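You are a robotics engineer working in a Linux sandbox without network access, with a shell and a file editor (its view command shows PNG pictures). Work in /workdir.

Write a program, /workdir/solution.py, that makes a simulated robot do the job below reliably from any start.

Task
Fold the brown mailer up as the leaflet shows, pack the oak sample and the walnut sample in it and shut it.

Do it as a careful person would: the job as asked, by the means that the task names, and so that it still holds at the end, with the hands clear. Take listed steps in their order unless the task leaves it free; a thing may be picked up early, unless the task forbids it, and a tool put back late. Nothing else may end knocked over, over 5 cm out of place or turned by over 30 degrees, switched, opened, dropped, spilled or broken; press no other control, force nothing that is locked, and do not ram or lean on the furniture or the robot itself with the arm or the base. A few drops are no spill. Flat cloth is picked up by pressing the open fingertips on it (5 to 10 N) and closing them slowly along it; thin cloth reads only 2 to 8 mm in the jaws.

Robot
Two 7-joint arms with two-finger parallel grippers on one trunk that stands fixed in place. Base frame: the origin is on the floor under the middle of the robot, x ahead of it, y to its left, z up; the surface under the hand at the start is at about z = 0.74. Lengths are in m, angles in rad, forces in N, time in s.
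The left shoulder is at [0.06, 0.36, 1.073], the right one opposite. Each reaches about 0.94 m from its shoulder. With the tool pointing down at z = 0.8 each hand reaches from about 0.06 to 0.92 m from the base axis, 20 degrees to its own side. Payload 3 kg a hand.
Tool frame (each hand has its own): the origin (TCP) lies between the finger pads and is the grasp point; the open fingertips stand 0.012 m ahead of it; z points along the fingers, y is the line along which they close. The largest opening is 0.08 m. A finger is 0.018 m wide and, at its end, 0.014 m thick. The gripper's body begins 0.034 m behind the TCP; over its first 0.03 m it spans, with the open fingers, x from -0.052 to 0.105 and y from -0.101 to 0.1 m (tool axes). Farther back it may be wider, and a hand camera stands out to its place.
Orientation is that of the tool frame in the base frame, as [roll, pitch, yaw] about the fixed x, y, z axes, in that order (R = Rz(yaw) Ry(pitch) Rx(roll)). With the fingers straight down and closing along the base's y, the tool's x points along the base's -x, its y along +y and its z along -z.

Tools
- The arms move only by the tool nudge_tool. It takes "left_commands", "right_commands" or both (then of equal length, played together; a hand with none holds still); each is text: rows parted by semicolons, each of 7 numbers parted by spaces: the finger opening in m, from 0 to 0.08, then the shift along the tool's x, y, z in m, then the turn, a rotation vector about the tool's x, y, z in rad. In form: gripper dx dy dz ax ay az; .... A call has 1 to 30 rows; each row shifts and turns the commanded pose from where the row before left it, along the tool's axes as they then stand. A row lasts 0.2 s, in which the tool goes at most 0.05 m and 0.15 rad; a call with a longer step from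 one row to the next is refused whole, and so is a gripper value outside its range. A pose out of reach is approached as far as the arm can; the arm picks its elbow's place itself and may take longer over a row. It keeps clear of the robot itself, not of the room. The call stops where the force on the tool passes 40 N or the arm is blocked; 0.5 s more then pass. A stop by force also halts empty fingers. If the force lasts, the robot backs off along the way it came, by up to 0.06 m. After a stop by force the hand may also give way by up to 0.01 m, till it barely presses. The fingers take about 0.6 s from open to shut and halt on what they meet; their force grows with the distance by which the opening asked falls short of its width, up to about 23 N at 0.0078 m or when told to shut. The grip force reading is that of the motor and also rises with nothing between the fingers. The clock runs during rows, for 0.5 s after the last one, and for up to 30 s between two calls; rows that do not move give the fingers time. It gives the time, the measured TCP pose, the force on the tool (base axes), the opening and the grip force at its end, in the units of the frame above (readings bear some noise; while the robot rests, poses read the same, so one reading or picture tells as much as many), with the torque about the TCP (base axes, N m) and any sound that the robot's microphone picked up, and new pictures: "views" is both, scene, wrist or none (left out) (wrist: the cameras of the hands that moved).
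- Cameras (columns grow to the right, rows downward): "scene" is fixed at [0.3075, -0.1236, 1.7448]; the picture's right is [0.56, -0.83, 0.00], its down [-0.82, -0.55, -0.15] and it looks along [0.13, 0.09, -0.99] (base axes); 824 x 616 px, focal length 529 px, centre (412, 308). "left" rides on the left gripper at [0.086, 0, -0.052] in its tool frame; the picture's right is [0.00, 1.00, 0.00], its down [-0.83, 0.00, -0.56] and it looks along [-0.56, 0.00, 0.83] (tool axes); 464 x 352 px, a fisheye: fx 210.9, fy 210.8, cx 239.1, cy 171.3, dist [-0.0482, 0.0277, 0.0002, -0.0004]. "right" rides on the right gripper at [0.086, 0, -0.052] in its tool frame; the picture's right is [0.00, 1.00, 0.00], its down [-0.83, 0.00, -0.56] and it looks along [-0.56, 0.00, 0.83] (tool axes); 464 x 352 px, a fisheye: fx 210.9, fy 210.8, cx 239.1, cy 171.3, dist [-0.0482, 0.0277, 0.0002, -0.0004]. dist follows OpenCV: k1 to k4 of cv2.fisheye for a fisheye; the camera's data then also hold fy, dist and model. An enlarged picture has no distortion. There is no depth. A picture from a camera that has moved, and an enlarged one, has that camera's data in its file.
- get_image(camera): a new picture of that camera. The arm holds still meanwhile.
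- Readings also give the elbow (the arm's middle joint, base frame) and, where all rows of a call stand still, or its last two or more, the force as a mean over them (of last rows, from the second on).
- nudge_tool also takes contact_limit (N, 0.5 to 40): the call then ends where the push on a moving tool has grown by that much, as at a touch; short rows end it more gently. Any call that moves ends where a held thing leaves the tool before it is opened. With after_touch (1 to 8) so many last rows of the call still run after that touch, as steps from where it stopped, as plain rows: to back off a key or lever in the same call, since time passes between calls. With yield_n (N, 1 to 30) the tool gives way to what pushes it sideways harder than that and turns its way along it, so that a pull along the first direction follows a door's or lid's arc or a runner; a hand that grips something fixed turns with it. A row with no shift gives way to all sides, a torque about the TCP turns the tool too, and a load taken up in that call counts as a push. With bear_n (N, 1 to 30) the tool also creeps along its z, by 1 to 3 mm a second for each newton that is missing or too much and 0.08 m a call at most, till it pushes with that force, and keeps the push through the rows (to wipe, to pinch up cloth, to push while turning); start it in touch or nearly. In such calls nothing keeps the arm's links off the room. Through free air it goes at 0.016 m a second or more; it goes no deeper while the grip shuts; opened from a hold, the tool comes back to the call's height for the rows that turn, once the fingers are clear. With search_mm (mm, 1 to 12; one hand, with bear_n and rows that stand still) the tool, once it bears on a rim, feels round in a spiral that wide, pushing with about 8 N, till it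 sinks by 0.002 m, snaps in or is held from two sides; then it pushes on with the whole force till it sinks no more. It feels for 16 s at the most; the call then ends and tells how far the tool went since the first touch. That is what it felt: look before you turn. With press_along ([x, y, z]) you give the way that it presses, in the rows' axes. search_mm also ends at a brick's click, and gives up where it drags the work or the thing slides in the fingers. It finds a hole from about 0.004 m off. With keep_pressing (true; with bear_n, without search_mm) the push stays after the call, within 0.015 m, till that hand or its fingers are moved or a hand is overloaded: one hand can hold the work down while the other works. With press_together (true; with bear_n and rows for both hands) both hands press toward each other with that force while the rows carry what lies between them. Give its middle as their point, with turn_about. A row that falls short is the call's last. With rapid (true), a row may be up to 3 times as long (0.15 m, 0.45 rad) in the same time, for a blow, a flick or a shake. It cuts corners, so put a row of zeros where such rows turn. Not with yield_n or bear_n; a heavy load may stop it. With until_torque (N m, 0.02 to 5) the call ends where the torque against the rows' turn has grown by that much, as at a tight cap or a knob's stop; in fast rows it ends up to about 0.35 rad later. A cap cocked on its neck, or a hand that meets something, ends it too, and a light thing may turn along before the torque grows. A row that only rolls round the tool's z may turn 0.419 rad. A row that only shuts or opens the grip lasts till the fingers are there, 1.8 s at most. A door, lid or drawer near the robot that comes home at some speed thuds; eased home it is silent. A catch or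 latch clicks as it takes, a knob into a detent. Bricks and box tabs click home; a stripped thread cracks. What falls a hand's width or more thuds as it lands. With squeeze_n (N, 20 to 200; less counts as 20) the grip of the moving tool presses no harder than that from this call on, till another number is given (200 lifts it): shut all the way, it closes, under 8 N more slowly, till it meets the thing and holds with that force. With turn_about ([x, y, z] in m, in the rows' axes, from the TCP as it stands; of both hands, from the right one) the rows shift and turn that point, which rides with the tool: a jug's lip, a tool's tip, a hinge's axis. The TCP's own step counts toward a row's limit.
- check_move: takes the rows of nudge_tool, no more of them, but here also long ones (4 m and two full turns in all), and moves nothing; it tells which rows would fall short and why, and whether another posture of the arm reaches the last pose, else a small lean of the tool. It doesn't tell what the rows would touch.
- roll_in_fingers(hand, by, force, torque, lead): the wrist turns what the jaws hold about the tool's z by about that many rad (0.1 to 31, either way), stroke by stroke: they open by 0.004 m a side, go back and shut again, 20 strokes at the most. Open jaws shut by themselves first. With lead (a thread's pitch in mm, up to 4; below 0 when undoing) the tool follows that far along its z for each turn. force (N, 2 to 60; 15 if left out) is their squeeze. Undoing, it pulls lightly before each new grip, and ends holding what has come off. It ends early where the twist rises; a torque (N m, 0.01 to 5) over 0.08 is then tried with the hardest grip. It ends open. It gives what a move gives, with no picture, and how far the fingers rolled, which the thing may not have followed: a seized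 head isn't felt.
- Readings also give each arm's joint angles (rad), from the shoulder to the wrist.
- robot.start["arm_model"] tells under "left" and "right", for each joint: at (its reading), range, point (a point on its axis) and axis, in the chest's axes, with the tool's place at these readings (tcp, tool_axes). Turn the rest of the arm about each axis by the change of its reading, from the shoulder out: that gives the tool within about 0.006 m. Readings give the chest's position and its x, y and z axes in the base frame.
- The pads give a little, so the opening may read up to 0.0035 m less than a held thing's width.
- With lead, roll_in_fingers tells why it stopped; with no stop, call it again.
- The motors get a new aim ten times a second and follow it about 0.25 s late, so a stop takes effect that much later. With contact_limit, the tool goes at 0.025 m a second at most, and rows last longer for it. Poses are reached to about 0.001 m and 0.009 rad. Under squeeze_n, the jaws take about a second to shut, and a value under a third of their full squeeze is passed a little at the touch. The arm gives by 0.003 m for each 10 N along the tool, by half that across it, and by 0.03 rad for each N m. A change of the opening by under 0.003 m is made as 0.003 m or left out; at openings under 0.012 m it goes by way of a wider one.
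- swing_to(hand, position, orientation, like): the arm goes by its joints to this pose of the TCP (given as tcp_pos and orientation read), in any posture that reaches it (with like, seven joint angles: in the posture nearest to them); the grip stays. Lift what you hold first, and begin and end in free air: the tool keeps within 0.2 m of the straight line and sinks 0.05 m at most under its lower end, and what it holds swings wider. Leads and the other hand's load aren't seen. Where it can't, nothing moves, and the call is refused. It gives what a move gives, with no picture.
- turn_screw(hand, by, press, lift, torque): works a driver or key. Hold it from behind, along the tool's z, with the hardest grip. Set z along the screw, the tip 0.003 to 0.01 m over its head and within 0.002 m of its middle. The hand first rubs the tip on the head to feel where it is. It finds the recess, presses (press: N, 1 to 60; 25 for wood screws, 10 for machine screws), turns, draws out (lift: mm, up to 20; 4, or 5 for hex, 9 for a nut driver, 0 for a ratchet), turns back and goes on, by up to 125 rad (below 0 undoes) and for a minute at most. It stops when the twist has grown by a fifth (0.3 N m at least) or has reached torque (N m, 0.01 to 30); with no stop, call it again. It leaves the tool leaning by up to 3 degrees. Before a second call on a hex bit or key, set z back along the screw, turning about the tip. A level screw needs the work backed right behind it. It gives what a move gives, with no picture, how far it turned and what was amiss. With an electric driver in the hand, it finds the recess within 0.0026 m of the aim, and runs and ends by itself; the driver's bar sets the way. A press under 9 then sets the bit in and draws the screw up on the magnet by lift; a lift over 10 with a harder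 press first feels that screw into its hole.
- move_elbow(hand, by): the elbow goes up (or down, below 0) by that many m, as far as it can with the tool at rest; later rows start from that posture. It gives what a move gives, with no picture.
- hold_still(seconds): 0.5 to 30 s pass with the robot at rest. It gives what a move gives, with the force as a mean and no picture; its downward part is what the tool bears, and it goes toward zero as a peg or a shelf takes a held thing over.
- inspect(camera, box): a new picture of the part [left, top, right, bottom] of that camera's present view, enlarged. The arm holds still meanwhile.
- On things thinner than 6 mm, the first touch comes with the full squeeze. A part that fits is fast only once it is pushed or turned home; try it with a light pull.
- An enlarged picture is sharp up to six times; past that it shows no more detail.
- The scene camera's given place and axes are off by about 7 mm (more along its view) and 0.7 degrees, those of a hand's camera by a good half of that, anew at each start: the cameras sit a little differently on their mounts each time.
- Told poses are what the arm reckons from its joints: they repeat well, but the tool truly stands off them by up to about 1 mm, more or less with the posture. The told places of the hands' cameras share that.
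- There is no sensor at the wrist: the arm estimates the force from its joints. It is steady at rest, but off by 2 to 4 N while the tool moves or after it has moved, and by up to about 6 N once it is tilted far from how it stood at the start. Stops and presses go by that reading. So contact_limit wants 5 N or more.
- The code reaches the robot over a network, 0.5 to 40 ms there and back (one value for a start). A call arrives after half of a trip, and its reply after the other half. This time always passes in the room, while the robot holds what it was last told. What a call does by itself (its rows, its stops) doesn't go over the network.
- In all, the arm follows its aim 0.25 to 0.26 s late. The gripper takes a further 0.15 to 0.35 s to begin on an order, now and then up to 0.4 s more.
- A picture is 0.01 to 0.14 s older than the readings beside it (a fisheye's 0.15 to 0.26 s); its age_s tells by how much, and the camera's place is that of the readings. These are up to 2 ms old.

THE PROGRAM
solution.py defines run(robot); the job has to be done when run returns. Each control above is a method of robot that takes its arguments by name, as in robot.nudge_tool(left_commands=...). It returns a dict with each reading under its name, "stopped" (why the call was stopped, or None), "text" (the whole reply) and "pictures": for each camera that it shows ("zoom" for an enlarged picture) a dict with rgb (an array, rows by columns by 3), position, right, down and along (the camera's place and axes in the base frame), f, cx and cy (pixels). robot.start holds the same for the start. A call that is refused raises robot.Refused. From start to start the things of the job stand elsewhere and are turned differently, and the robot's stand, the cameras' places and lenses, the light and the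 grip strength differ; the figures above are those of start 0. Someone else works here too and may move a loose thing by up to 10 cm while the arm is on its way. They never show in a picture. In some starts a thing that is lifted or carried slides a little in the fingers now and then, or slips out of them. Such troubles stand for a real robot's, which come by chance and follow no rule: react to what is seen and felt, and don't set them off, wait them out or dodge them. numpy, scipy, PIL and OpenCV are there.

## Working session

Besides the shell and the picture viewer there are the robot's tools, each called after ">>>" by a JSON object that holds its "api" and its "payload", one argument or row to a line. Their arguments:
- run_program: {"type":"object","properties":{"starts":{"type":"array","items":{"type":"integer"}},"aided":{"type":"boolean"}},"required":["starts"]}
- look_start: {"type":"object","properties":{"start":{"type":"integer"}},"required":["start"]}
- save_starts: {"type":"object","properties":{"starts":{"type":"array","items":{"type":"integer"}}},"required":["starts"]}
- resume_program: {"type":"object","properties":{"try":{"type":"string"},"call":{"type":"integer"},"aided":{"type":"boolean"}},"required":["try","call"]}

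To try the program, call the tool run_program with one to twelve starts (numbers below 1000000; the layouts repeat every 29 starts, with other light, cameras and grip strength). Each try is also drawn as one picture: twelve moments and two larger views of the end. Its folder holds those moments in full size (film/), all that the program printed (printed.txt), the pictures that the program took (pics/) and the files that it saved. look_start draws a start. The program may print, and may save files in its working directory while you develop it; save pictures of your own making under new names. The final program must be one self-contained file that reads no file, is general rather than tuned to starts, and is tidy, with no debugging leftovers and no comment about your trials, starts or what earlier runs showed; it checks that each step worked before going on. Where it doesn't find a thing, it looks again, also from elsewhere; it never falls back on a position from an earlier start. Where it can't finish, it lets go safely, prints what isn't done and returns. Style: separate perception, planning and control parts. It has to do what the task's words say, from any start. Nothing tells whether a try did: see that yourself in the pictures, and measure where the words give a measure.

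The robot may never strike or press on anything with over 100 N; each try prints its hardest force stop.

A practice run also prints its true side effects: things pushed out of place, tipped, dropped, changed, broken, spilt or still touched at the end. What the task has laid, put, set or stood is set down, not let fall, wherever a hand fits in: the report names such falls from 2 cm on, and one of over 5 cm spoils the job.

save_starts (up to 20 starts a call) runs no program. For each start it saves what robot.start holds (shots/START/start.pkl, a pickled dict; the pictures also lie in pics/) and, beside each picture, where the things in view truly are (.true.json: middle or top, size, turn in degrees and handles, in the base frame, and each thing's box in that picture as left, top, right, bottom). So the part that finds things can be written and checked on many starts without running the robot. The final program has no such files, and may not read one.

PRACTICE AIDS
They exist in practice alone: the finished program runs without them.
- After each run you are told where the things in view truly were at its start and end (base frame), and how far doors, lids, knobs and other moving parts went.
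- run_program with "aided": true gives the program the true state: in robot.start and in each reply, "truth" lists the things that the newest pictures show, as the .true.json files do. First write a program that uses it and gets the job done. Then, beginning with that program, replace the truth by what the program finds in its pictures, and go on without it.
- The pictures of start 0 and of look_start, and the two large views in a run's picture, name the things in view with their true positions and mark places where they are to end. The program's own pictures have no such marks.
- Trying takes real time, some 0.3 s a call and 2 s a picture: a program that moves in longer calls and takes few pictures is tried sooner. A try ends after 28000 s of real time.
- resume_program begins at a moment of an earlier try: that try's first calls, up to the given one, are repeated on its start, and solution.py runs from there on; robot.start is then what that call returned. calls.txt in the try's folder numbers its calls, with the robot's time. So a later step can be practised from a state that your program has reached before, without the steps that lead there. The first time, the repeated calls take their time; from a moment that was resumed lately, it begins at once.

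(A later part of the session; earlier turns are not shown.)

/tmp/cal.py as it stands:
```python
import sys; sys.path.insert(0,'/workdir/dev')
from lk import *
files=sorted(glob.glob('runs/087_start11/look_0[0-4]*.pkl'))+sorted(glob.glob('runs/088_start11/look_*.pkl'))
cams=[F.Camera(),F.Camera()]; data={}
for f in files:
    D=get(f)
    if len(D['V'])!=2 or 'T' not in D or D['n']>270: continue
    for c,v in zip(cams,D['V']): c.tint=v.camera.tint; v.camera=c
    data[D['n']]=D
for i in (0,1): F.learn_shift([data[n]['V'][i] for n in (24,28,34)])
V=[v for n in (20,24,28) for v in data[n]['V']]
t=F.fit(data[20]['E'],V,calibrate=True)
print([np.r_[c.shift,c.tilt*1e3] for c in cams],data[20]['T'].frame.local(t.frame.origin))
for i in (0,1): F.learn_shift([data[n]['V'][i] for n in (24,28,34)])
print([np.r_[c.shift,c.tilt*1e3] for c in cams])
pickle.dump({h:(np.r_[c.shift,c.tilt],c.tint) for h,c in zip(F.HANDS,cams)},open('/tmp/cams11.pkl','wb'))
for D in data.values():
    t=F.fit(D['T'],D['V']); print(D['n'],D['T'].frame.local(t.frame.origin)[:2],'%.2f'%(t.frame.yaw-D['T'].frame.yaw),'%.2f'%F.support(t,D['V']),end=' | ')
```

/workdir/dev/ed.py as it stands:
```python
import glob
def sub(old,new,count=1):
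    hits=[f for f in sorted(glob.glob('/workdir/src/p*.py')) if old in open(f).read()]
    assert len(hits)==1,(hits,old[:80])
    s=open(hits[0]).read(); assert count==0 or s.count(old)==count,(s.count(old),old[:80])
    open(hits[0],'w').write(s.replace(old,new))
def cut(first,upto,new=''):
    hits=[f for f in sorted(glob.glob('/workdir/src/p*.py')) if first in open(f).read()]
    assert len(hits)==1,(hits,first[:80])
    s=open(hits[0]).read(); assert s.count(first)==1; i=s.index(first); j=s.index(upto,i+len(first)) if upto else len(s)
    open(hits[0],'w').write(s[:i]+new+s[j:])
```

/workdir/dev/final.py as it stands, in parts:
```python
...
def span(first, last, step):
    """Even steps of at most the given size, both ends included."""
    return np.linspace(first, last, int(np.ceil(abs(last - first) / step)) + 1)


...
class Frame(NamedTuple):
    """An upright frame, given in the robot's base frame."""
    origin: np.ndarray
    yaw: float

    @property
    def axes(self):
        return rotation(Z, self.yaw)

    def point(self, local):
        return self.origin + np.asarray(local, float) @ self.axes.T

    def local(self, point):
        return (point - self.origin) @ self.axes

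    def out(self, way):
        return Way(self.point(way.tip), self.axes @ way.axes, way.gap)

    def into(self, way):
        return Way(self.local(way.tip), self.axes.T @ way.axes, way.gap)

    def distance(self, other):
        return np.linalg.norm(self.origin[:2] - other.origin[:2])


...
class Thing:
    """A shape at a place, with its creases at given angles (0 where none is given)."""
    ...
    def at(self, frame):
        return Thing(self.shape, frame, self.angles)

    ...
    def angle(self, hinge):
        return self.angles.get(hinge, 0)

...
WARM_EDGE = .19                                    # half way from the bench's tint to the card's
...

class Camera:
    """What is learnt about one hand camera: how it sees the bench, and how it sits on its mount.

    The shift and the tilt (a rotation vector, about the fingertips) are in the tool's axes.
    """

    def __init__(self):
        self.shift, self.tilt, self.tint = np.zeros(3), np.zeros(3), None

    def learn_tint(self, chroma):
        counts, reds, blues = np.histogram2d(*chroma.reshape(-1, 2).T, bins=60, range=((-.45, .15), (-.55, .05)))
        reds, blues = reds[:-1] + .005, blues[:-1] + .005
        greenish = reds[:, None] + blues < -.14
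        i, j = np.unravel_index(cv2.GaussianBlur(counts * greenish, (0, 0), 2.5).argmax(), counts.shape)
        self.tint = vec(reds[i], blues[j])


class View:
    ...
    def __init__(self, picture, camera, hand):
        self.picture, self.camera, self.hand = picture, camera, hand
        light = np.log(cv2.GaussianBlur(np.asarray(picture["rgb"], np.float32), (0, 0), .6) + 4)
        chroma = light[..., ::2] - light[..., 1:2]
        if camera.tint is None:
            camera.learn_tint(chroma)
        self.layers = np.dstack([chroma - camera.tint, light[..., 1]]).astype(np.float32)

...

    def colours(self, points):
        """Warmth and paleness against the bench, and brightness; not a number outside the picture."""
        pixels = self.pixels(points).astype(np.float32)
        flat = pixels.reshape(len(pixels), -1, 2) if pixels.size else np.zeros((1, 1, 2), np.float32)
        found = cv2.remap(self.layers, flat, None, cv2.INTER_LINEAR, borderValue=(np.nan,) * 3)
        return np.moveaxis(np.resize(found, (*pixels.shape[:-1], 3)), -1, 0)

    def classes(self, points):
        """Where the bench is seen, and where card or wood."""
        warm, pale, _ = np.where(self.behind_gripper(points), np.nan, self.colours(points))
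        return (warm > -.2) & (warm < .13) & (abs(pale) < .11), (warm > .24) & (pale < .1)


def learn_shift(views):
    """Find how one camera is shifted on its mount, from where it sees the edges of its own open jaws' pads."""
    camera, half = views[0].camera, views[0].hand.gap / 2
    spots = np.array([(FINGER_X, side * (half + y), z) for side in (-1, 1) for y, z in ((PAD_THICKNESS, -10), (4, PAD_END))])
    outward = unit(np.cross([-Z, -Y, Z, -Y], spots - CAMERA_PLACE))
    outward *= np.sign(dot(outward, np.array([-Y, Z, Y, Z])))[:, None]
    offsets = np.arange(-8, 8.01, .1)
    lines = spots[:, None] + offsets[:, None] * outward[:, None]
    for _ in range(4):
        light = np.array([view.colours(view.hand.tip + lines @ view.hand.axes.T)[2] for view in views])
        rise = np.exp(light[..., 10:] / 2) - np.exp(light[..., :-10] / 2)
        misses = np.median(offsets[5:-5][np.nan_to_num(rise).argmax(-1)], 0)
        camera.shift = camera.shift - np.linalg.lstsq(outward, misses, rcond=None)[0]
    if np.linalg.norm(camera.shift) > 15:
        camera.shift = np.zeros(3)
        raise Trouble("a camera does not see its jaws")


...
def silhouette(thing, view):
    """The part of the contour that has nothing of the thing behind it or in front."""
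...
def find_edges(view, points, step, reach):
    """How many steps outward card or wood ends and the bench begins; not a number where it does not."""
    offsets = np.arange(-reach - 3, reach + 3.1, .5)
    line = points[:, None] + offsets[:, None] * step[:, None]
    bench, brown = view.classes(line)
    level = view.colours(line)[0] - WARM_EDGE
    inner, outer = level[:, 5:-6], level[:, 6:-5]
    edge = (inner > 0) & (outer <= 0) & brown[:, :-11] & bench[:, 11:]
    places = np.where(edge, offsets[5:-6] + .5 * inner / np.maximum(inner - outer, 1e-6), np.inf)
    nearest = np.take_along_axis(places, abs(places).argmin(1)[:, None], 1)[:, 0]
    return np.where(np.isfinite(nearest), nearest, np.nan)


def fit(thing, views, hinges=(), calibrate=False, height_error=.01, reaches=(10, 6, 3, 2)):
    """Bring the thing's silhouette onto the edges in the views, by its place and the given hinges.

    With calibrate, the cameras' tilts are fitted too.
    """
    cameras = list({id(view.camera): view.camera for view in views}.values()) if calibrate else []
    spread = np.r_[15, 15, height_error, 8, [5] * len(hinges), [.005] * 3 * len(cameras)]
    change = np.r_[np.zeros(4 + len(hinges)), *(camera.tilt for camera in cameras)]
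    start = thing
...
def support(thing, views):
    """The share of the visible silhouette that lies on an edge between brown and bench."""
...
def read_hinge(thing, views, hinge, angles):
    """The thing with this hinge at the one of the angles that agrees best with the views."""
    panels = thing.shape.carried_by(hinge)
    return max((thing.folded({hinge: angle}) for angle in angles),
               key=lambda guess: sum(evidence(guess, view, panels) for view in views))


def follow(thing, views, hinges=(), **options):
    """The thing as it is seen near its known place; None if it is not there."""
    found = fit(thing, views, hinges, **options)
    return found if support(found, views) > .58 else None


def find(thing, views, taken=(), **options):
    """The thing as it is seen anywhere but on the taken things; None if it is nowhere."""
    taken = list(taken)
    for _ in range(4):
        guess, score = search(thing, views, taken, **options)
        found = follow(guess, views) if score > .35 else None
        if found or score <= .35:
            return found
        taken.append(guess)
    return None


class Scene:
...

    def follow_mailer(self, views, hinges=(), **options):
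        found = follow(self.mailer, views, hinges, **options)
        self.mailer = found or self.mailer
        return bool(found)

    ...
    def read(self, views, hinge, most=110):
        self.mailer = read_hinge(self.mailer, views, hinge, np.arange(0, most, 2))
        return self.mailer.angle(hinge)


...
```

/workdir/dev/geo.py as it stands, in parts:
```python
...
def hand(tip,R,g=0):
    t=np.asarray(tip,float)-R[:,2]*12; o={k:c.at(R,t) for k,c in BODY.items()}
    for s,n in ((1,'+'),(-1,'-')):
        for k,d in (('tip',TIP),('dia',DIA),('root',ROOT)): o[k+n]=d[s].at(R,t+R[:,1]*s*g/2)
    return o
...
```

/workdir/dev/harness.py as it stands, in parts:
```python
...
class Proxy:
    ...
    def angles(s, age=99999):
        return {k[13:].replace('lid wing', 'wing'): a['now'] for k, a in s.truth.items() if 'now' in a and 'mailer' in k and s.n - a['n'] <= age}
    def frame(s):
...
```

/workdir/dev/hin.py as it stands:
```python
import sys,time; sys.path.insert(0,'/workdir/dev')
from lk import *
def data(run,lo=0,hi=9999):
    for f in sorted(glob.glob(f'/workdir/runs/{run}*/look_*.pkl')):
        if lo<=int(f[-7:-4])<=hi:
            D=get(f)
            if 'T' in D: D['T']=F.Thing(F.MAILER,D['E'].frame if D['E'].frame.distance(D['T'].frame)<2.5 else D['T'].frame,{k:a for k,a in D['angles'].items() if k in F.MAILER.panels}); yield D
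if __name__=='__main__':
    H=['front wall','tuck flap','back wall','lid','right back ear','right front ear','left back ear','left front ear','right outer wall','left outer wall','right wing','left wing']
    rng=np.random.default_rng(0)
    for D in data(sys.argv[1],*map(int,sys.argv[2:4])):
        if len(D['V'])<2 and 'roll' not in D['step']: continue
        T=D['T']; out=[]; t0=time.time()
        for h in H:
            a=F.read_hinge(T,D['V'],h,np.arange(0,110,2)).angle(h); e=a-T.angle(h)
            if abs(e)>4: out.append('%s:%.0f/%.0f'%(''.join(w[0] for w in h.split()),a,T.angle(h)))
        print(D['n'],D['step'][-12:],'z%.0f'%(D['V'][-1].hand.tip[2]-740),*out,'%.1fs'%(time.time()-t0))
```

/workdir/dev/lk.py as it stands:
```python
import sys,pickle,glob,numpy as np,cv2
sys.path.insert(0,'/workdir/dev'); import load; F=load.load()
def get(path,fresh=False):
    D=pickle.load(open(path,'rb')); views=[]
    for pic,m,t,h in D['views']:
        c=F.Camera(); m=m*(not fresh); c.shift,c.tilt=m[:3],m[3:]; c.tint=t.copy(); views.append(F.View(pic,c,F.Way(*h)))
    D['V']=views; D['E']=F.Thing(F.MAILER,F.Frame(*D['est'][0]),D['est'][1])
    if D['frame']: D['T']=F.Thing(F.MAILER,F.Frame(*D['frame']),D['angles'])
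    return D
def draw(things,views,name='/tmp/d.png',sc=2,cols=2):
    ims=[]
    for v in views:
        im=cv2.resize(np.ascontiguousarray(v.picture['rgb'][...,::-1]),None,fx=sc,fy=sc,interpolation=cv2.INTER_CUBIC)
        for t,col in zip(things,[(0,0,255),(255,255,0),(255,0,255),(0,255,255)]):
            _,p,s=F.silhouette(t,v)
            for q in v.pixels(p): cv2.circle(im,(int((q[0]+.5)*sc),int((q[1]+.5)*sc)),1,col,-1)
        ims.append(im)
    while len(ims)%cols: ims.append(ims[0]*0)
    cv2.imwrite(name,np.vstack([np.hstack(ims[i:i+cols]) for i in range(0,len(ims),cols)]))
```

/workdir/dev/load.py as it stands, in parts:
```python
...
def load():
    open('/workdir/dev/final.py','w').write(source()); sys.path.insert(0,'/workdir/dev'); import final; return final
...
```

```bash
cd /workdir; python3 - <<'EOF'
import sys; sys.path.insert(0,'/workdir/dev')
from ed import *
cut('''def follow(thing, views, hinges=(), **options):''','''def find(thing''','''def follow(thing, views, **options):
    """The thing as it is seen near its known place and shape; None if it is not there."""
    leaning_panels = [hinge for hinge in ("front wall", "back wall", "lid", "tuck flap") if thing.angle(hinge)]
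    if thing.angle("back wall") > 30:
        thing = read_hinge(thing, views, "back wall", thing.angle("back wall") + span(-12, 12, 2))
    found = fit(thing, views, leaning_panels, **options)
    return found if support(found, views) > .58 else None


''')
sub('''    def follow_mailer(self, views, hinges=(), **options):
        found = follow(self.mailer, views, hinges, **options)''','''    def follow_mailer(self, views, **options):
        found = follow(self.mailer, views, **options)''')
EOF
cat > dev/trk.py <<'EOF'
import sys,time; sys.path.insert(0,'/workdir/dev')
from hin import *
def nominal(T):
    A={}
    for h,a in T.angles.items():
        if abs(a)<4 and h!='tuck flap': continue
        up=T.angle('right inner wall')>60
        A[h]={'front wall':89 if up else 84,'back wall':88 if up else 84,'lid':91 if a>60 else 11,'tuck flap':89 if a>60 else 17 if a>8 else 2*(a>1)}.get(h, 90 if a>86 else a)
    return A
rng=np.random.default_rng(0)
for D in data(sys.argv[1],*map(int,sys.argv[2:4])):
    if len(D['V'])<2: continue
    T=D['T']; tf=F.Frame(*D['frame']); out=[]; t0=time.time()
    for k in range(4):
        d=rng.normal(size=3)*(5,5,2)*(k>0); g=F.Thing(F.MAILER,F.Frame(T.frame.origin+(*d[:2],0),T.frame.yaw+d[2]),nominal(T))
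        r=F.follow(g,D['V'])
        if not r: out.append('NONE%s'%np.rint(d)); continue
        e=tf.local(r.frame.origin)
        out.append('(%.1f %.1f %.1f s%.2f'%(e[0],e[1],r.frame.yaw-tf.yaw,F.support(r,D['V']))+(' '+','.join('%.0f'%(r.angle(h)-T.angle(h)) for h in ('front wall','back wall','lid','tuck flap')) if k==0 else '')+')')
    print(D['n'],'z%.0f'%(D['V'][-1].hand.tip[2]-740),*out,'%.1fs'%((time.time()-t0)/4))
EOF
python3 dev/trk.py 090
```

```text
130 z11 (-0.1 -0.6 -0.1 s0.82 0,0,0,0) (-0.1 -0.6 -0.1 s0.82) (-0.1 -0.6 -0.1 s0.82) (-0.1 -0.6 -0.1 s0.82) 0.1s
146 z319 (-1.8 -0.5 0.2 s0.96 1,0,0,0) (-1.8 -0.5 0.2 s0.96) (-1.8 -0.5 0.2 s0.96) (-1.8 -0.5 0.2 s0.96) 0.1s
152 z15 (-0.1 0.8 0.2 s0.90 2,0,0,0) (-0.1 0.8 0.2 s0.90) (-0.1 0.8 0.2 s0.90) (-0.1 0.8 0.2 s0.90) 0.1s
163 z321 (-0.2 0.5 0.3 s0.97 -0,0,0,1) (-0.2 0.5 0.3 s0.97) (-0.2 0.5 0.3 s0.97) (-0.2 0.5 0.3 s0.97) 0.1s
169 z15 (-0.3 0.2 0.1 s0.91 2,0,0,0) (-0.3 0.2 0.1 s0.91) (-0.3 0.2 0.1 s0.91) (-0.3 0.2 0.1 s0.91) 0.1s
189 z319 (-1.2 0.3 0.3 s0.84 1,-0,1,-0) (-1.2 0.3 0.3 s0.84) (-1.2 0.3 0.3 s0.84) (-1.2 0.3 0.3 s0.84) 0.2s
194 z84 (-1.5 -0.1 0.2 s0.81 1,-1,1,-0) (-1.5 -0.1 0.2 s0.81) (-1.5 -0.1 0.2 s0.81) (-1.5 -0.1 0.2 s0.81) 0.2s
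203 z320 (-1.5 -0.8 0.1 s0.96 2,-1,1,-1) (-1.5 -0.8 0.1 s0.96) (-1.5 -0.8 0.1 s0.96) (-1.5 -0.8 0.1 s0.96) 0.2s
209 z41 (0.5 0.2 0.4 s0.76 0,1,-0,-0) (0.5 0.2 0.4 s0.77) (0.5 0.2 0.4 s0.76) (0.5 0.2 0.4 s0.76) 0.2s
223 z319 (0.7 0.5 0.6 s0.93 -3,1,-0,0) (0.7 0.5 0.6 s0.93) (0.7 0.5 0.6 s0.93) (0.7 0.5 0.6 s0.93) 0.2s
229 z15 (0.0 -0.1 0.2 s0.87 -0,1,0,-0) (-0.1 -0.0 0.2 s0.86) (0.1 -0.1 0.2 s0.86) (0.1 -0.1 0.2 s0.87) 0.2s
243 z320 (-1.1 0.7 0.1 s0.93 -4,1,-1,-0) (-1.1 0.7 0.1 s0.93) (-1.1 0.7 0.1 s0.93) (-1.1 0.7 0.1 s0.93) 0.2s
249 z251 (1.0 -2.0 0.2 s0.85 5,-3,3,0) (1.0 -2.0 0.2 s0.85) (1.0 -2.0 0.2 s0.85) (1.0 -2.0 0.2 s0.85) 0.2s
291 z340 (-1.8 0.1 0.2 s0.97 0,-0,0,0) (-1.8 0.1 0.2 s0.97) (-1.8 0.1 0.2 s0.97) (-1.8 0.1 0.2 s0.97) 0.2s
297 z251 (1.6 -1.6 0.1 s0.88 0,-3,2,3) (1.6 -1.6 0.1 s0.88) (1.6 -1.6 0.1 s0.89) (1.6 -1.7 0.1 s0.88) 0.2s
332 z319 (-0.1 -2.5 0.1 s0.96 -0,-1,-1,1) (-0.1 -2.5 0.1 s0.96) (-0.1 -2.5 0.1 s0.96) (-0.1 -2.5 0.1 s0.96) 0.2s
338 z84 (-2.8 0.6 0.2 s0.87 1,-0,3,0) (-2.8 0.6 0.2 s0.89) (-2.8 0.6 0.2 s0.88) (-2.8 0.6 0.2 s0.87) 0.2s
369 z316 (-1.7 0.8 0.3 s0.92 1,-0,1,-2) (-1.7 0.8 0.3 s0.92) (-1.7 0.8 0.3 s0.92) (-1.7 0.8 0.3 s0.92) 0.2s
374 z340 (-1.6 -0.0 0.2 s0.96 1,-0,1,-1) (-1.6 0.0 0.2 s0.96) (-1.6 -0.0 0.2 s0.96) (-1.6 -0.0 0.2 s0.96) 0.2s
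392 z41 (0.3 0.5 0.3 s0.93 -3,1,-1,-0) (0.3 0.5 0.3 s0.93) (0.3 0.5 0.3 s0.93) (0.3 0.5 0.3 s0.93) 0.2s
399 z340 (-0.4 0.1 0.2 s0.94 1,0,-0,-1) (-0.4 0.1 0.2 s0.94) (-0.4 0.1 0.2 s0.94) (-0.4 0.1 0.2 s0.94) 0.2s
405 z84 (-1.6 0.1 0.1 s0.94 -0,-1,2,-2) (-1.6 0.1 0.1 s0.94) (-1.6 0.1 0.1 s0.94) (-1.6 0.1 0.1 s0.94) 0.2s
414 z320 (-2.0 -0.1 0.0 s0.96 -0,0,1,-1) (-2.0 -0.1 0.0 s0.96) (-2.0 -0.1 0.0 s0.96) (-2.0 -0.1 0.0 s0.96) 0.2s
418 z340 (-1.3 0.1 0.0 s0.96 -0,-0,1,-1) (-1.3 0.1 0.0 s0.96) (-1.3 0.1 0.0 s0.96) (-1.3 0.1 0.0 s0.96) 0.2s
436 z41 (-0.6 -0.3 0.3 s0.96 -1,0,0,-1) (-0.6 -0.4 0.3 s0.96) (-0.6 -0.3 0.3 s0.96) (-0.6 -0.3 0.3 s0.96) 0.2s
445 z320 (-0.4 0.2 0.2 s0.97 0,0,-0,-0) (-0.5 0.2 0.2 s0.97) (-0.4 0.2 0.2 s0.97) (-0.4 0.2 0.2 s0.97) 0.2s
449 z340 (-1.3 -0.0 0.0 s0.96 -0,-0,1,-1) (-1.3 -0.0 0.0 s0.96) (-1.3 -0.0 0.0 s0.96) (-1.3 -0.0 0.0 s0.96) 0.1s
467 z39 (-0.5 -0.2 0.3 s0.96 -0,0,0,-1) (-0.5 -0.2 0.3 s0.96) (-0.5 -0.2 0.3 s0.95) (-0.5 -0.2 0.3 s0.96) 0.2s
476 z320 (-0.8 -0.0 0.4 s0.96 0,0,0,-0) (-0.8 -0.1 0.4 s0.96) (-0.8 -0.0 0.4 s0.96) (-0.8 -0.1 0.4 s0.96) 0.2s
482 z142 (0.5 -0.9 -0.0 s0.89 4,-0,-0,1) (0.4 -0.8 -0.1 s0.89) (0.4 -0.8 -0.1 s0.89) (0.5 -0.9 -0.0 s0.89) 0.2s
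496 z320 (0.1 -2.2 0.4 s0.94 4,-2,4,-4) (0.1 -2.2 0.4 s0.94) (0.1 -2.2 0.4 s0.94) (0.1 -2.2 0.4 s0.94) 0.2s
502 z87 (-0.1 -0.3 0.6 s0.86 1,1,-2,0) (-0.1 -0.3 0.6 s0.86) (-0.1 -0.3 0.6 s0.86) (-0.1 -0.3 0.6 s0.86) 0.2s
516 z315 (-3.6 -0.5 0.1 s0.96 2,1,-1,0) (-3.6 -0.5 0.1 s0.96) (-3.6 -0.5 0.1 s0.96) (-3.6 -0.5 0.1 s0.96) 0.2s
522 z233 (-0.9 -4.3 -0.0 s0.93 5,-4,4,5) (1.1 -4.6 -0.2 s0.89) (-1.1 -4.4 0.1 s0.92) (0.8 -4.5 -0.2 s0.90) 0.2s
538 z319 (-1.0 -3.9 -0.2 s0.96 2,-4,-1,1) (-1.0 -3.8 -0.2 s0.96) (-1.0 -3.9 -0.2 s0.96) (-1.0 -3.8 -0.2 s0.96) 0.2s
```

```bash
cd /workdir; cat > /tmp/pc.py <<'EOF'
import sys,time; sys.path.insert(0,'/workdir/dev')
from hin import *
Ds={D['n']:D for D in data('090')}
for n,D in Ds.items():
    if len(D['V'])<2: continue
    tf=F.Frame(*D['frame']); T=D['T'].at(tf)
    print(n,*['%s z%.0f n%d %s'%(h[0],v.hand.tip[2]-740,np.isfinite(F.find_edges(v,*F.silhouette(T,v)[1:],3)).sum(),np.round(np.r_[tf.local((r:=F.fit(T,[v])).frame.origin)[:2],r.frame.yaw-tf.yaw],1)) for h,v in zip(F.HANDS,D['V'])],end=' | ' if n%2 else '\n')
draw([Ds[338]['T'].at(F.Frame(*Ds[338]['frame']))],Ds[338]['V'],'/tmp/a.png');draw([Ds[522]['T'].at(F.Frame(*Ds[522]['frame']))],Ds[522]['V'],'/tmp/b.png')
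cv2.imwrite('/tmp/d.png',np.vstack([cv2.imread('/tmp/a.png'),cv2.imread('/tmp/b.png')]))
EOF
python3 /tmp/pc.py
```

```text
130 l z19 n51 [-0.2  1.   0.4] r z11 n15 [-0.6 -0.5 -0.4]
146 l z320 n133 [-2.   0.4  0.1] r z319 n216 [-1.6 -0.6  0.3]
152 l z14 n18 [-0.1  0.6 -0.2] r z15 n70 [0.  0.7 0.3]
163 l z321 n204 [-0.4 -0.3  0.1] r z321 n207 [-0.4  1.2  0.2] | 169 l z17 n72 [ 0.2  0.1 -0. ] r z15 n100 [-0.4 -0.1  0.2] | 189 l z320 n164 [-0.9  0.1  0.3] r z319 n155 [-1.8  0.6  0.2] | 194 l z320 n144 [-1.   0.1  0.3] r z84 n50 [-2.7  0.1  0.1]
203 l z320 n168 [-1.   0.   0.1] r z320 n178 [-1.6 -1.2  0.3] | 209 l z15 n47 [ 0.8 -1.4 -0.1] r z41 n74 [-0.3  0.1  0.4] | 223 l z319 n162 [-0.3 -2.6 -0.1] r z319 n193 [1.  0.5 0.5] | 229 l z41 n48 [ 1.4 -1.9 -0.3] r z15 n37 [-0.5 -1.1  0.6] | 243 l z319 n217 [-1.  -0.5 -0.2] r z320 n181 [-1.6 -0.2  0.3] | 249 l z83 n53 [ 1.6 -2.4 -0. ] r z251 n130 [1.  1.5 0.3] | 291 l z340 n191 [-1.9  0.   0.2] r z340 n167 [-2.   0.1  0.2] | 297 l z84 n52 [ 1.9 -1.9 -0. ] r z251 n132 [1.1 1.4 0.3] | 332 l z316 n202 [-0.3 -2.9  0.1] r z319 n180 [-0.5  0.6  0.5]
338 l z12 n25 [-1.7  1.   0.3] r z84 n80 [-3.   0.5  0.4]
369 l z318 n169 [-0.3  0.2  0.7] r z316 n167 [-5.   0.9  0.2] | 374 l z340 n181 [-1.  -0.2  0.6] r z340 n173 [-1.8 -0.2  0.2]
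392 l z340 n166 [-0.3 -0.4  0.2] r z41 n51 [ 1.9 -1.3  1.4]
399 l z340 n178 [-0.5 -0.5  0.1] r z340 n175 [-0.2 -0.1  0.5] | 405 l z340 n124 [ 0.3 -0.1  0.4] r z84 n38 [-2.5 -0.3  0.6] | 414 l z340 n181 [-1.  -0.3  0.4] r z320 n140 [-3.2 -0.3 -0. ]
418 l z340 n181 [-1.  -0.2  0.4] r z340 n171 [-1.6  0.3  0. ]
436 l z340 n181 [-0.9 -0.5  0.4] r z41 n52 [-0.3 -0.9  0.8]
445 l z340 n182 [-0.9 -0.4  0.5] r z320 n191 [-0.2  0.2  0.2] | 449 l z340 n182 [-0.9 -0.2  0.3] r z340 n168 [-1.4 -0.   0.1] | 467 l z340 n181 [-1.  -0.5  0.5] r z39 n50 [-0.1 -0.7  0.7] | 476 l z340 n182 [-1.2 -0.5  0.6] r z320 n190 [-0.6  0.1  0.4]
482 l z87 n43 [ 0.9 -1.4  0.1] r z142 n117 [ 0.  -0.1  0.2]
496 l z315 n156 [-0.3 -2.7  0.5] r z320 n140 [0.3 0.3 0.3]
502 l z142 n123 [-0.  -0.3  0.2] r z87 n42 [-3.7 -0.   0.6]
516 l z320 n147 [-1.1 -0.6  0.1] r z315 n167 [-4.2 -0.4  0.1]
522 l z49 n56 [ 1.6 -5.3  0.1] r z233 n122 [-1.7  0.2  0.2]
538 l z320 n139 [-0.3 -4.3 -0.8] r z319 n130 [-1.9 -0.1  0.2]
```

View /tmp/d.png

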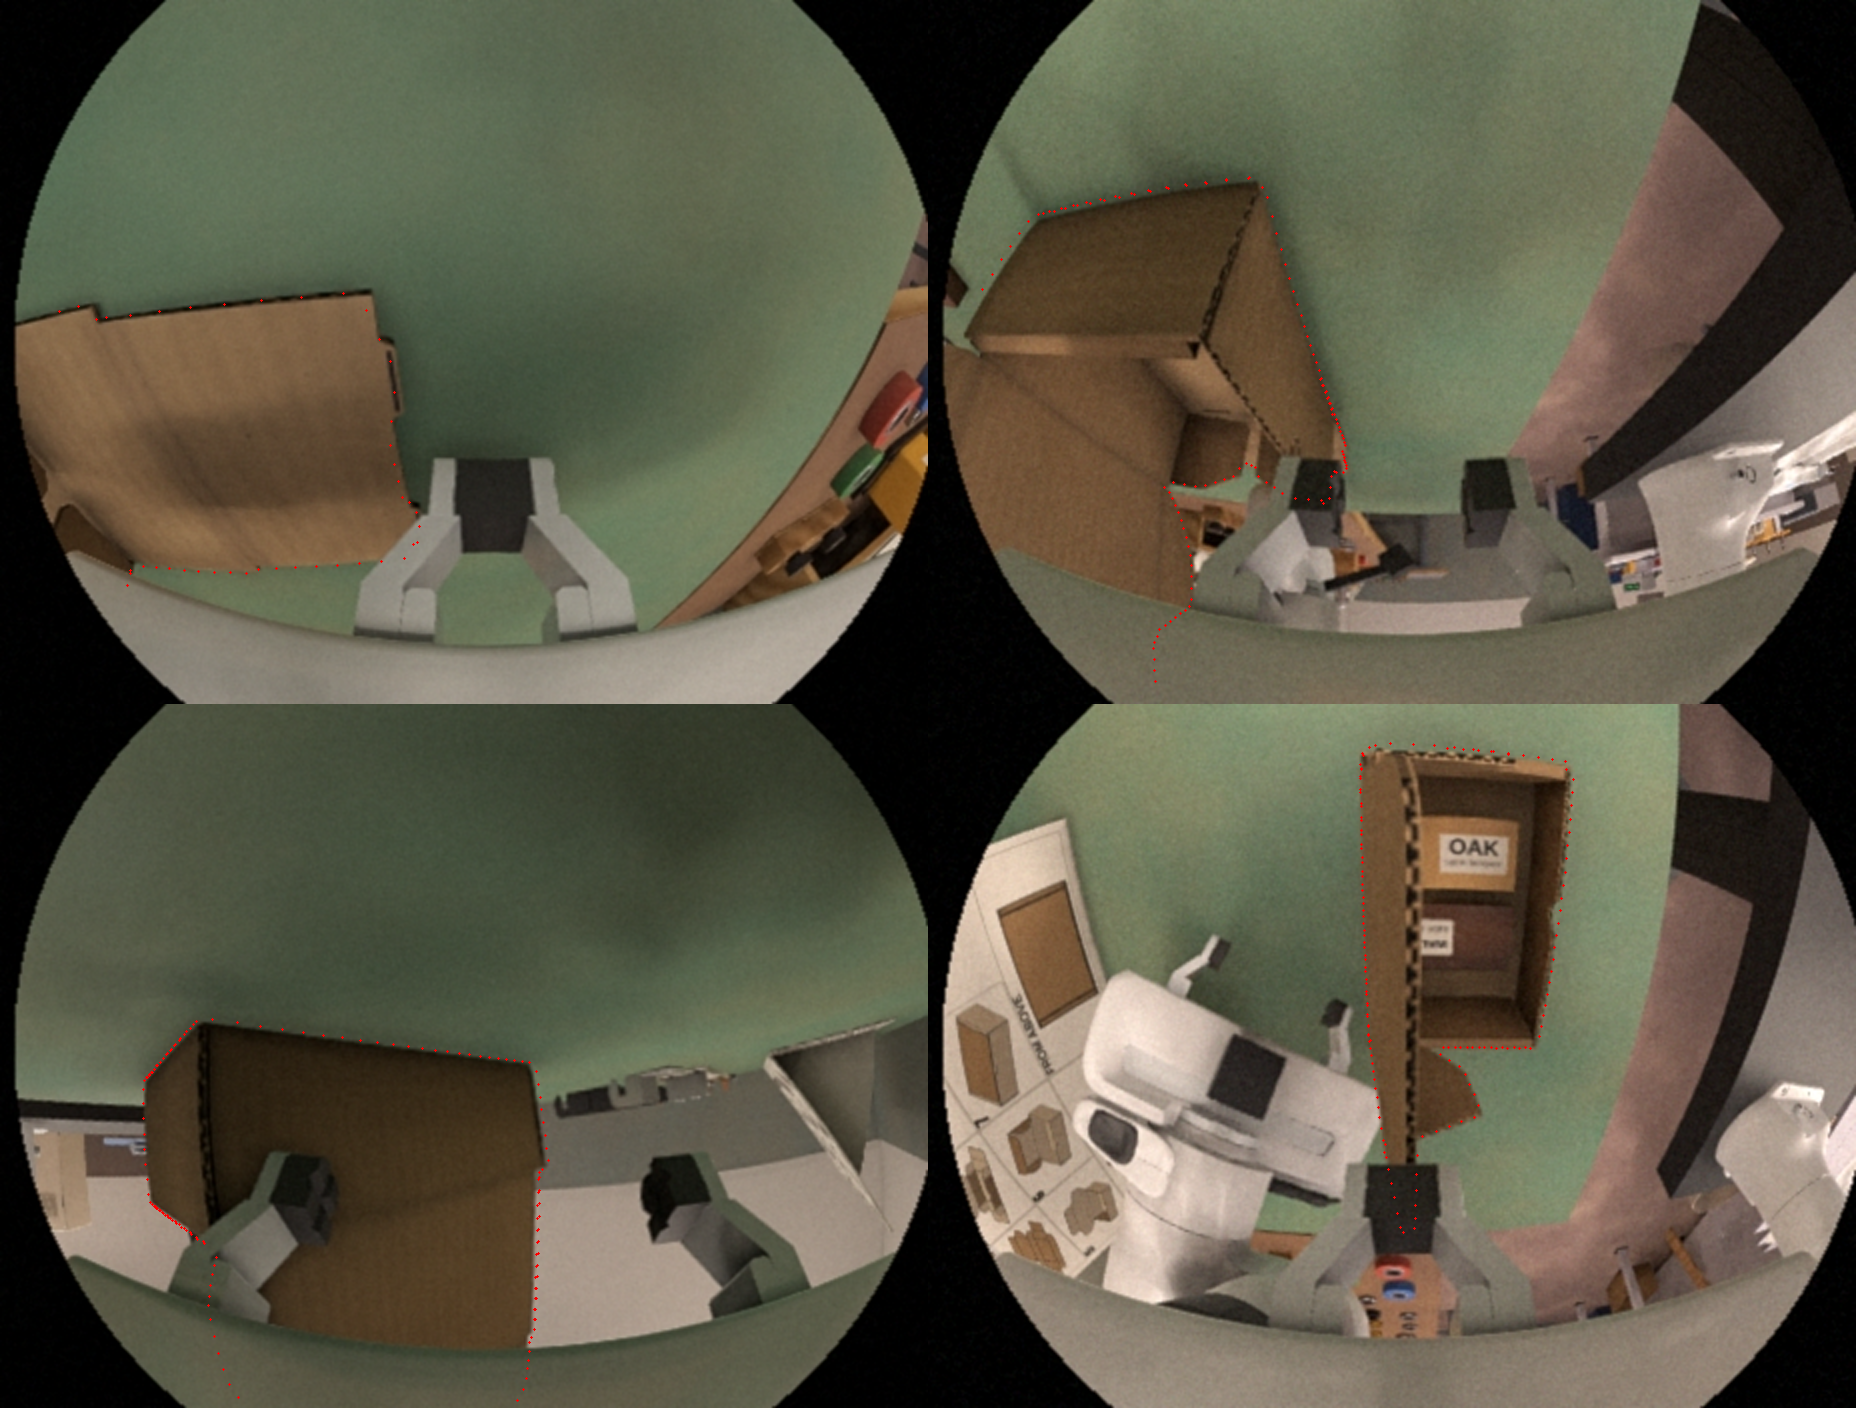

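```bash
cd /workdir; python3 - <<'EOF'
import sys; sys.path.insert(0,'/workdir/dev')
from ed import *
cut('''        light = np.log(cv2.GaussianBlur(np.asarray(picture["rgb"]''','''    @property
    def tilt''','''        self.image = cv2.GaussianBlur(np.asarray(picture["rgb"], np.float32), (0, 0), .6) + 4
        if camera.tint is None:
            camera.learn_tint(chroma(self.image))

''')
sub('''class Camera:''','''def chroma(rgb):
    return np.log(rgb[..., ::2] / rgb[..., 1:2])


class Camera:''')
sub('''    def learn_tint(self, chroma):
        counts, reds, blues = np.histogram2d(*chroma.reshape''','''    def learn_tint(self, tints):
        """The bench's tint is the commonest greenish one."""
        counts, reds, blues = np.histogram2d(*tints.reshape''')
cut('''    def colours(self, points):''','''    def classes''','''    def rgb(self, points):
        """The colour at each point; not a number outside the picture."""
        pixels = self.pixels(points).astype(np.float32)
        flat = pixels.reshape(len(pixels), -1, 2) if pixels.size else np.zeros((1, 1, 2), np.float32)
        found = cv2.remap(self.image, flat, None, cv2.INTER_LINEAR, borderValue=(np.nan,) * 3)
        return np.resize(found, (*pixels.shape[:-1], 3))

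    def colours(self, points):
        """Warmth and paleness against the bench, and brightness."""
        rgb = self.rgb(points)
        return np.stack([*np.moveaxis(chroma(rgb) - self.camera.tint, -1, 0), np.log(rgb[..., 1])])

''')
cut('''    level = view.colours(line)[0] - WARM_EDGE''','''def fit(thing''','''    warm = view.colours(line)[0] > WARM_EDGE
    places = np.where(warm[:, 5:-6] & ~warm[:, 6:-5] & brown[:, :-11] & bench[:, 11:], offsets[5:-6], np.inf)
    each = np.arange(len(points))
    nearest = places[each, abs(places).argmin(1)]
    found = np.isfinite(nearest)

    offsets = np.where(found, nearest, 0)[:, None] + np.arange(-2, 3.6, .25)
    rgb = view.rgb(points[:, None] + offsets[..., None] * step[:, None])
    unlike_bench = np.linalg.norm(rgb - rgb[:, -1:], axis=-1)
    level = unlike_bench - unlike_bench.max(1, keepdims=True) / 2
    last = -2 - (level[:, -2::-1] > 0).argmax(1)
    share = level[each, last] / np.maximum(level[each, last] - level[each, last + 1], 1e-6)
    return np.where(found, offsets[each, last] + .25 * share, np.nan)


''')
sub('''        light = np.array([view.colours(view.hand.tip + lines @ view.hand.axes.T)[2] for view in views])
        rise = np.exp(light[..., 10:] / 2) - np.exp(light[..., :-10] / 2)
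''','''        light = np.sqrt([view.rgb(view.hand.tip + lines @ view.hand.axes.T)[..., 1] for view in views])
        rise = light[..., 10:] - light[..., :-10]
''')
sub('''    leaning_panels = [hinge for hinge in ("front wall", "back wall", "lid", "tuck flap") if thing.angle(hinge)]
    if thing.angle("back wall") > 30:
        thing = read_hinge(thing, views, "back wall", thing.angle("back wall") + span(-12, 12, 2))
    found = fit(thing, views, leaning_panels, **options)
''','''    walls = () if thing.angle("right inner wall") > 60 else ("front wall", "back wall")
    loose = [hinge for hinge in (*walls, "lid", "tuck flap") if thing.angle(hinge)]
    if thing.angle("back wall") > 30:
        hinge = "back wall" if walls else "lid"
        thing = read_hinge(thing, views, hinge, thing.angle(hinge) + span(-12, 12, 2))
    found = fit(thing, views, loose, **options)
''')
s=open('/workdir/dev/hin.py').read()
s=s.replace("            D=get(f)\n","            D=get(f)\n            if run in CAMS and len(D['V'])==2:\n                for v,h in zip(D['V'],F.HANDS): m=CAMS[run][h][0]; v.camera.shift,v.camera.tilt=m[:3],m[3:]\n").replace("def data(","CAMS={'090':pickle.load(open('/tmp/cams11.pkl','rb'))}\ndef data(")
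open('/workdir/dev/hin.py','w').write(s)
EOF
python3 /tmp/cal.py | head -2; python3 /tmp/pc.py | tr '\n' ' '; echo; python3 dev/trk.py 090 | awk '{printf "%s %s %s %s %s %s | ", $1,$3,$4,$5,$6,$7}'
```

```text
[array([-5.77, -2.89,  1.12,  5.16, -9.81, -6.01]), array([-2.36,  0.88, -1.13, -4.56,  1.55, -4.9 ])] [-0.4   1.06 -0.1 ]
[array([-5.96, -3.24,  1.14,  5.16, -9.81, -6.01]), array([-2.26,  0.83, -1.14, -4.56,  1.55, -4.9 ])]
130 l z19 n51 [-0.3  1.   0.4] r z11 n15 [ 1.   0.4 -0.7] 146 l z320 n133 [-1.8 -0.1  0.2] r z319 n215 [-0.9 -0.8  0.4] 152 l z14 n18 [-3.5 -0.3 -0.8] r z15 n70 [0.3 0.6 0.2] 163 l z321 n204 [-0.1 -1.  -0.1] r z321 n207 [-0.3  1.2  0.3] | 169 l z17 n72 [ 0.5  0.1 -0. ] r z15 n100 [ 0.4 -0.1  0.2] | 189 l z320 n165 [-1.5  0.   0.2] r z319 n155 [-1.3  0.9  0.3] | 194 l z320 n146 [-1.6  0.   0.2] r z84 n49 [-2.4 -0.5  0. ] 203 l z320 n167 [-1.5  0.3  0.1] r z320 n179 [-0.7 -1.   0.4] | 209 l z15 n46 [ 0.3 -2.6 -0.5] r z41 n76 [0.7 0.3 0.3] | 223 l z319 n162 [-1.1 -2.  -0.1] r z319 n193 [1.6 0.2 0.6] | 229 l z41 n47 [ 0.3 -2.  -0.3] r z15 n37 [ 0.2 -0.8  0.5] | 243 l z319 n217 [-1.1 -0.  -0.1] r z320 n182 [-0.6  0.4  0.4] | 249 l z83 n53 [ 0.6 -2.9  0. ] r z251 n131 [1.2 1.3 0.3] | 291 l z340 n191 [-2.3 -0.5  0.1] r z340 n167 [-0.  -0.4  0.3] | 297 l z84 n52 [ 1.  -2.6 -0.1] r z251 n137 [0.9 1.2 0.3] | 332 l z316 n203 [-1.6 -3.4 -0.1] r z319 n180 [1.1 0.2 0.6] 338 l z12 n25 [-1.4  0.1  0.2] r z84 n80 [-1.6 -0.2  0.5] 369 l z318 n169 [-1.5 -0.4  0.3] r z316 n168 [-2.3  0.2  0.6] | 374 l z340 n181 [-2.2 -0.7  0.4] r z340 n172 [-0.2 -1.2  0.4] 392 l z340 n166 [-0.9 -1.3  0.1] r z41 n51 [ 3.  -1.1  1.4] 399 l z340 n178 [-1.2 -1.3 -0. ] r z340 n176 [ 0.6 -0.   0.4] | 405 l z340 n124 [-0.9 -1.6  0.1] r z84 n38 [-1.5 -0.7  0.8] | 414 l z340 n181 [-2.3 -0.8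  0.1] r z320 n140 [-1.  -0.8  0.5] 418 l z340 n182 [-2.3 -0.7  0.1] r z340 n170 [-0.1 -0.4  0.3] 436 l z340 n181 [-1.7 -0.9  0.3] r z41 n52 [ 1.6 -2.5  0.9] 445 l z340 n182 [-2.5 -1.1  0.3] r z320 n190 [ 1.3 -1.1  0.5] | 449 l z340 n182 [-2.2 -0.7  0.1] r z340 n168 [ 0.1 -0.5  0.3] | 467 l z340 n181 [-2.  -0.9  0.3] r z39 n50 [ 1.9 -2.8  0.4] | 476 l z340 n183 [-2.6 -1.1  0.4] r z320 n190 [ 0.9 -1.2  0.8] 482 l z87 n44 [-0.1 -2.7  0.2] r z142 n117 [0.9 0.3 0.2] 496 l z315 n156 [-1.7 -3.5  0.1] r z320 n140 [0.3 0.4 0.4] 502 l z142 n123 [-1.1  0.1  0.4] r z87 n47 [-2.6 -0.6  0.5] 516 l z320 n147 [-1.7 -0.4  0.1] r z315 n167 [-1.9 -0.8  0.3] 522 l z49 n56 [ 0.8 -2.7 -0. ] r z233 n123 [-1.4  0.3  0.3] 538 l z320 n139 [-2.1 -2.6 -0. ] r z319 n130 [ 0.5 -0.6  0.4] 
130 (0.2 -0.3 -0.0 s0.81 0,0,0,0) | 146 (-1.4 -0.6 0.3 s0.96 1,0,0,0) | 152 (-0.1 0.8 0.1 s0.90 2,0,0,0) | 163 (-0.1 0.5 0.2 s0.96 0,0,0,5) | 169 (0.3 0.1 0.1 s0.91 1,0,0,0) | 189 (-1.4 0.2 0.3 s0.85 1,-1,1,-1) | 194 (-1.9 -0.5 0.1 s0.81 1,-1,2,-0) | 203 (-1.4 -0.8 0.2 s0.96 2,-2,3,-1) | 209 (0.6 0.2 0.3 s0.76 -1,-0,-0,-0) | 223 (0.6 0.5 0.5 s0.93 -3,-0,1,-0) | 229 (0.3 -0.1 0.3 s0.85 -1,-0,0,-0) | 243 (-0.7 0.8 0.2 s0.93 -3,0,-1,0) | 249 (1.3 -2.4 0.2 s0.84 5,-3,3,-0) | 291 (-1.3 -0.4 0.1 s0.97 0,3,-5,2) | 297 (1.0 -2.5 -0.3 s0.77 0,3,-7,3) | 332 (0.4 -2.4 0.1 s0.96 0,0,-2,1) | 338 (-1.6 0.0 0.2 s0.89 0,0,14,0) | 369 (-1.6 -0.8 0.3 s0.92 -0,-1,1,-1) | 374 (-1.2 -1.2 0.3 s0.96 -0,-1,1,-1) | 392 (-0.8 -2.6 -0.2 s0.91 -0,-3,4,-2) | 399 (-0.7 -2.3 0.5 s0.94 -0,-3,4,-2) | 405 (-1.3 -0.9 0.7 s0.94 -0,-3,5,-1) | 414 (-1.7 -1.4 0.1 s0.96 -1,-3,4,-2) | 418 (-1.2 -1.4 0.1 s0.96 -1,-3,4,-2) | 436 (-1.2 -2.1 0.4 s0.95 -1,-3,3,-1) | 445 (-0.1 -2.3 0.1 s0.97 -1,-3,3,-0) | 449 (-1.2 -1.4 0.1 s0.96 -1,-3,4,-2) | 467 (-1.6 -2.3 0.2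 s0.95 -1,-3,3,-1) | 476 (-0.6 -2.6 0.3 s0.96 -1,-3,3,-1) | 482 (0.5 -0.4 0.6 s0.89 -1,-3,4,-0) | 496 (-1.0 -2.5 0.1 s0.93 -0,-2,3,-4) | 502 (-1.7 -0.4 0.4 s0.92 -0,-2,2,0) | 516 (-1.9 -1.9 -0.4 s0.96 -0,-2,2,-0) | 522 (-0.8 -1.8 0.0 s0.91 -0,-2,2,4) | 538 (-0.9 -2.7 0.0 s0.97 -0,-3,-2,1) | 
```

```bash
cd /workdir; ls src dev; wc -l src/*; ls runs | tail -3
```

```text
dev:
__pycache__
arm.py
build.py
ed.py
fake.py
final.py
geo.py
harness.py
hin.py
lay.py
lib.py
lk.py
load.py
mont.py
plan.py
rect.py
routes.py
stages.py
trk.py

src:
p0_geometry.py
p1_perception.py
p2_hinges.py
p2b_scene.py
p3_paths.py
p4_places.py
p5_control.py
p6_job.py
  265 src/p0_geometry.py
  243 src/p1_perception.py
   18 src/p2_hinges.py
   72 src/p2b_scene.py
  243 src/p3_paths.py
  235 src/p4_places.py
  224 src/p5_control.py
  470 src/p6_job.py
 1770 total
088_start11
089_start11
090_start11
```

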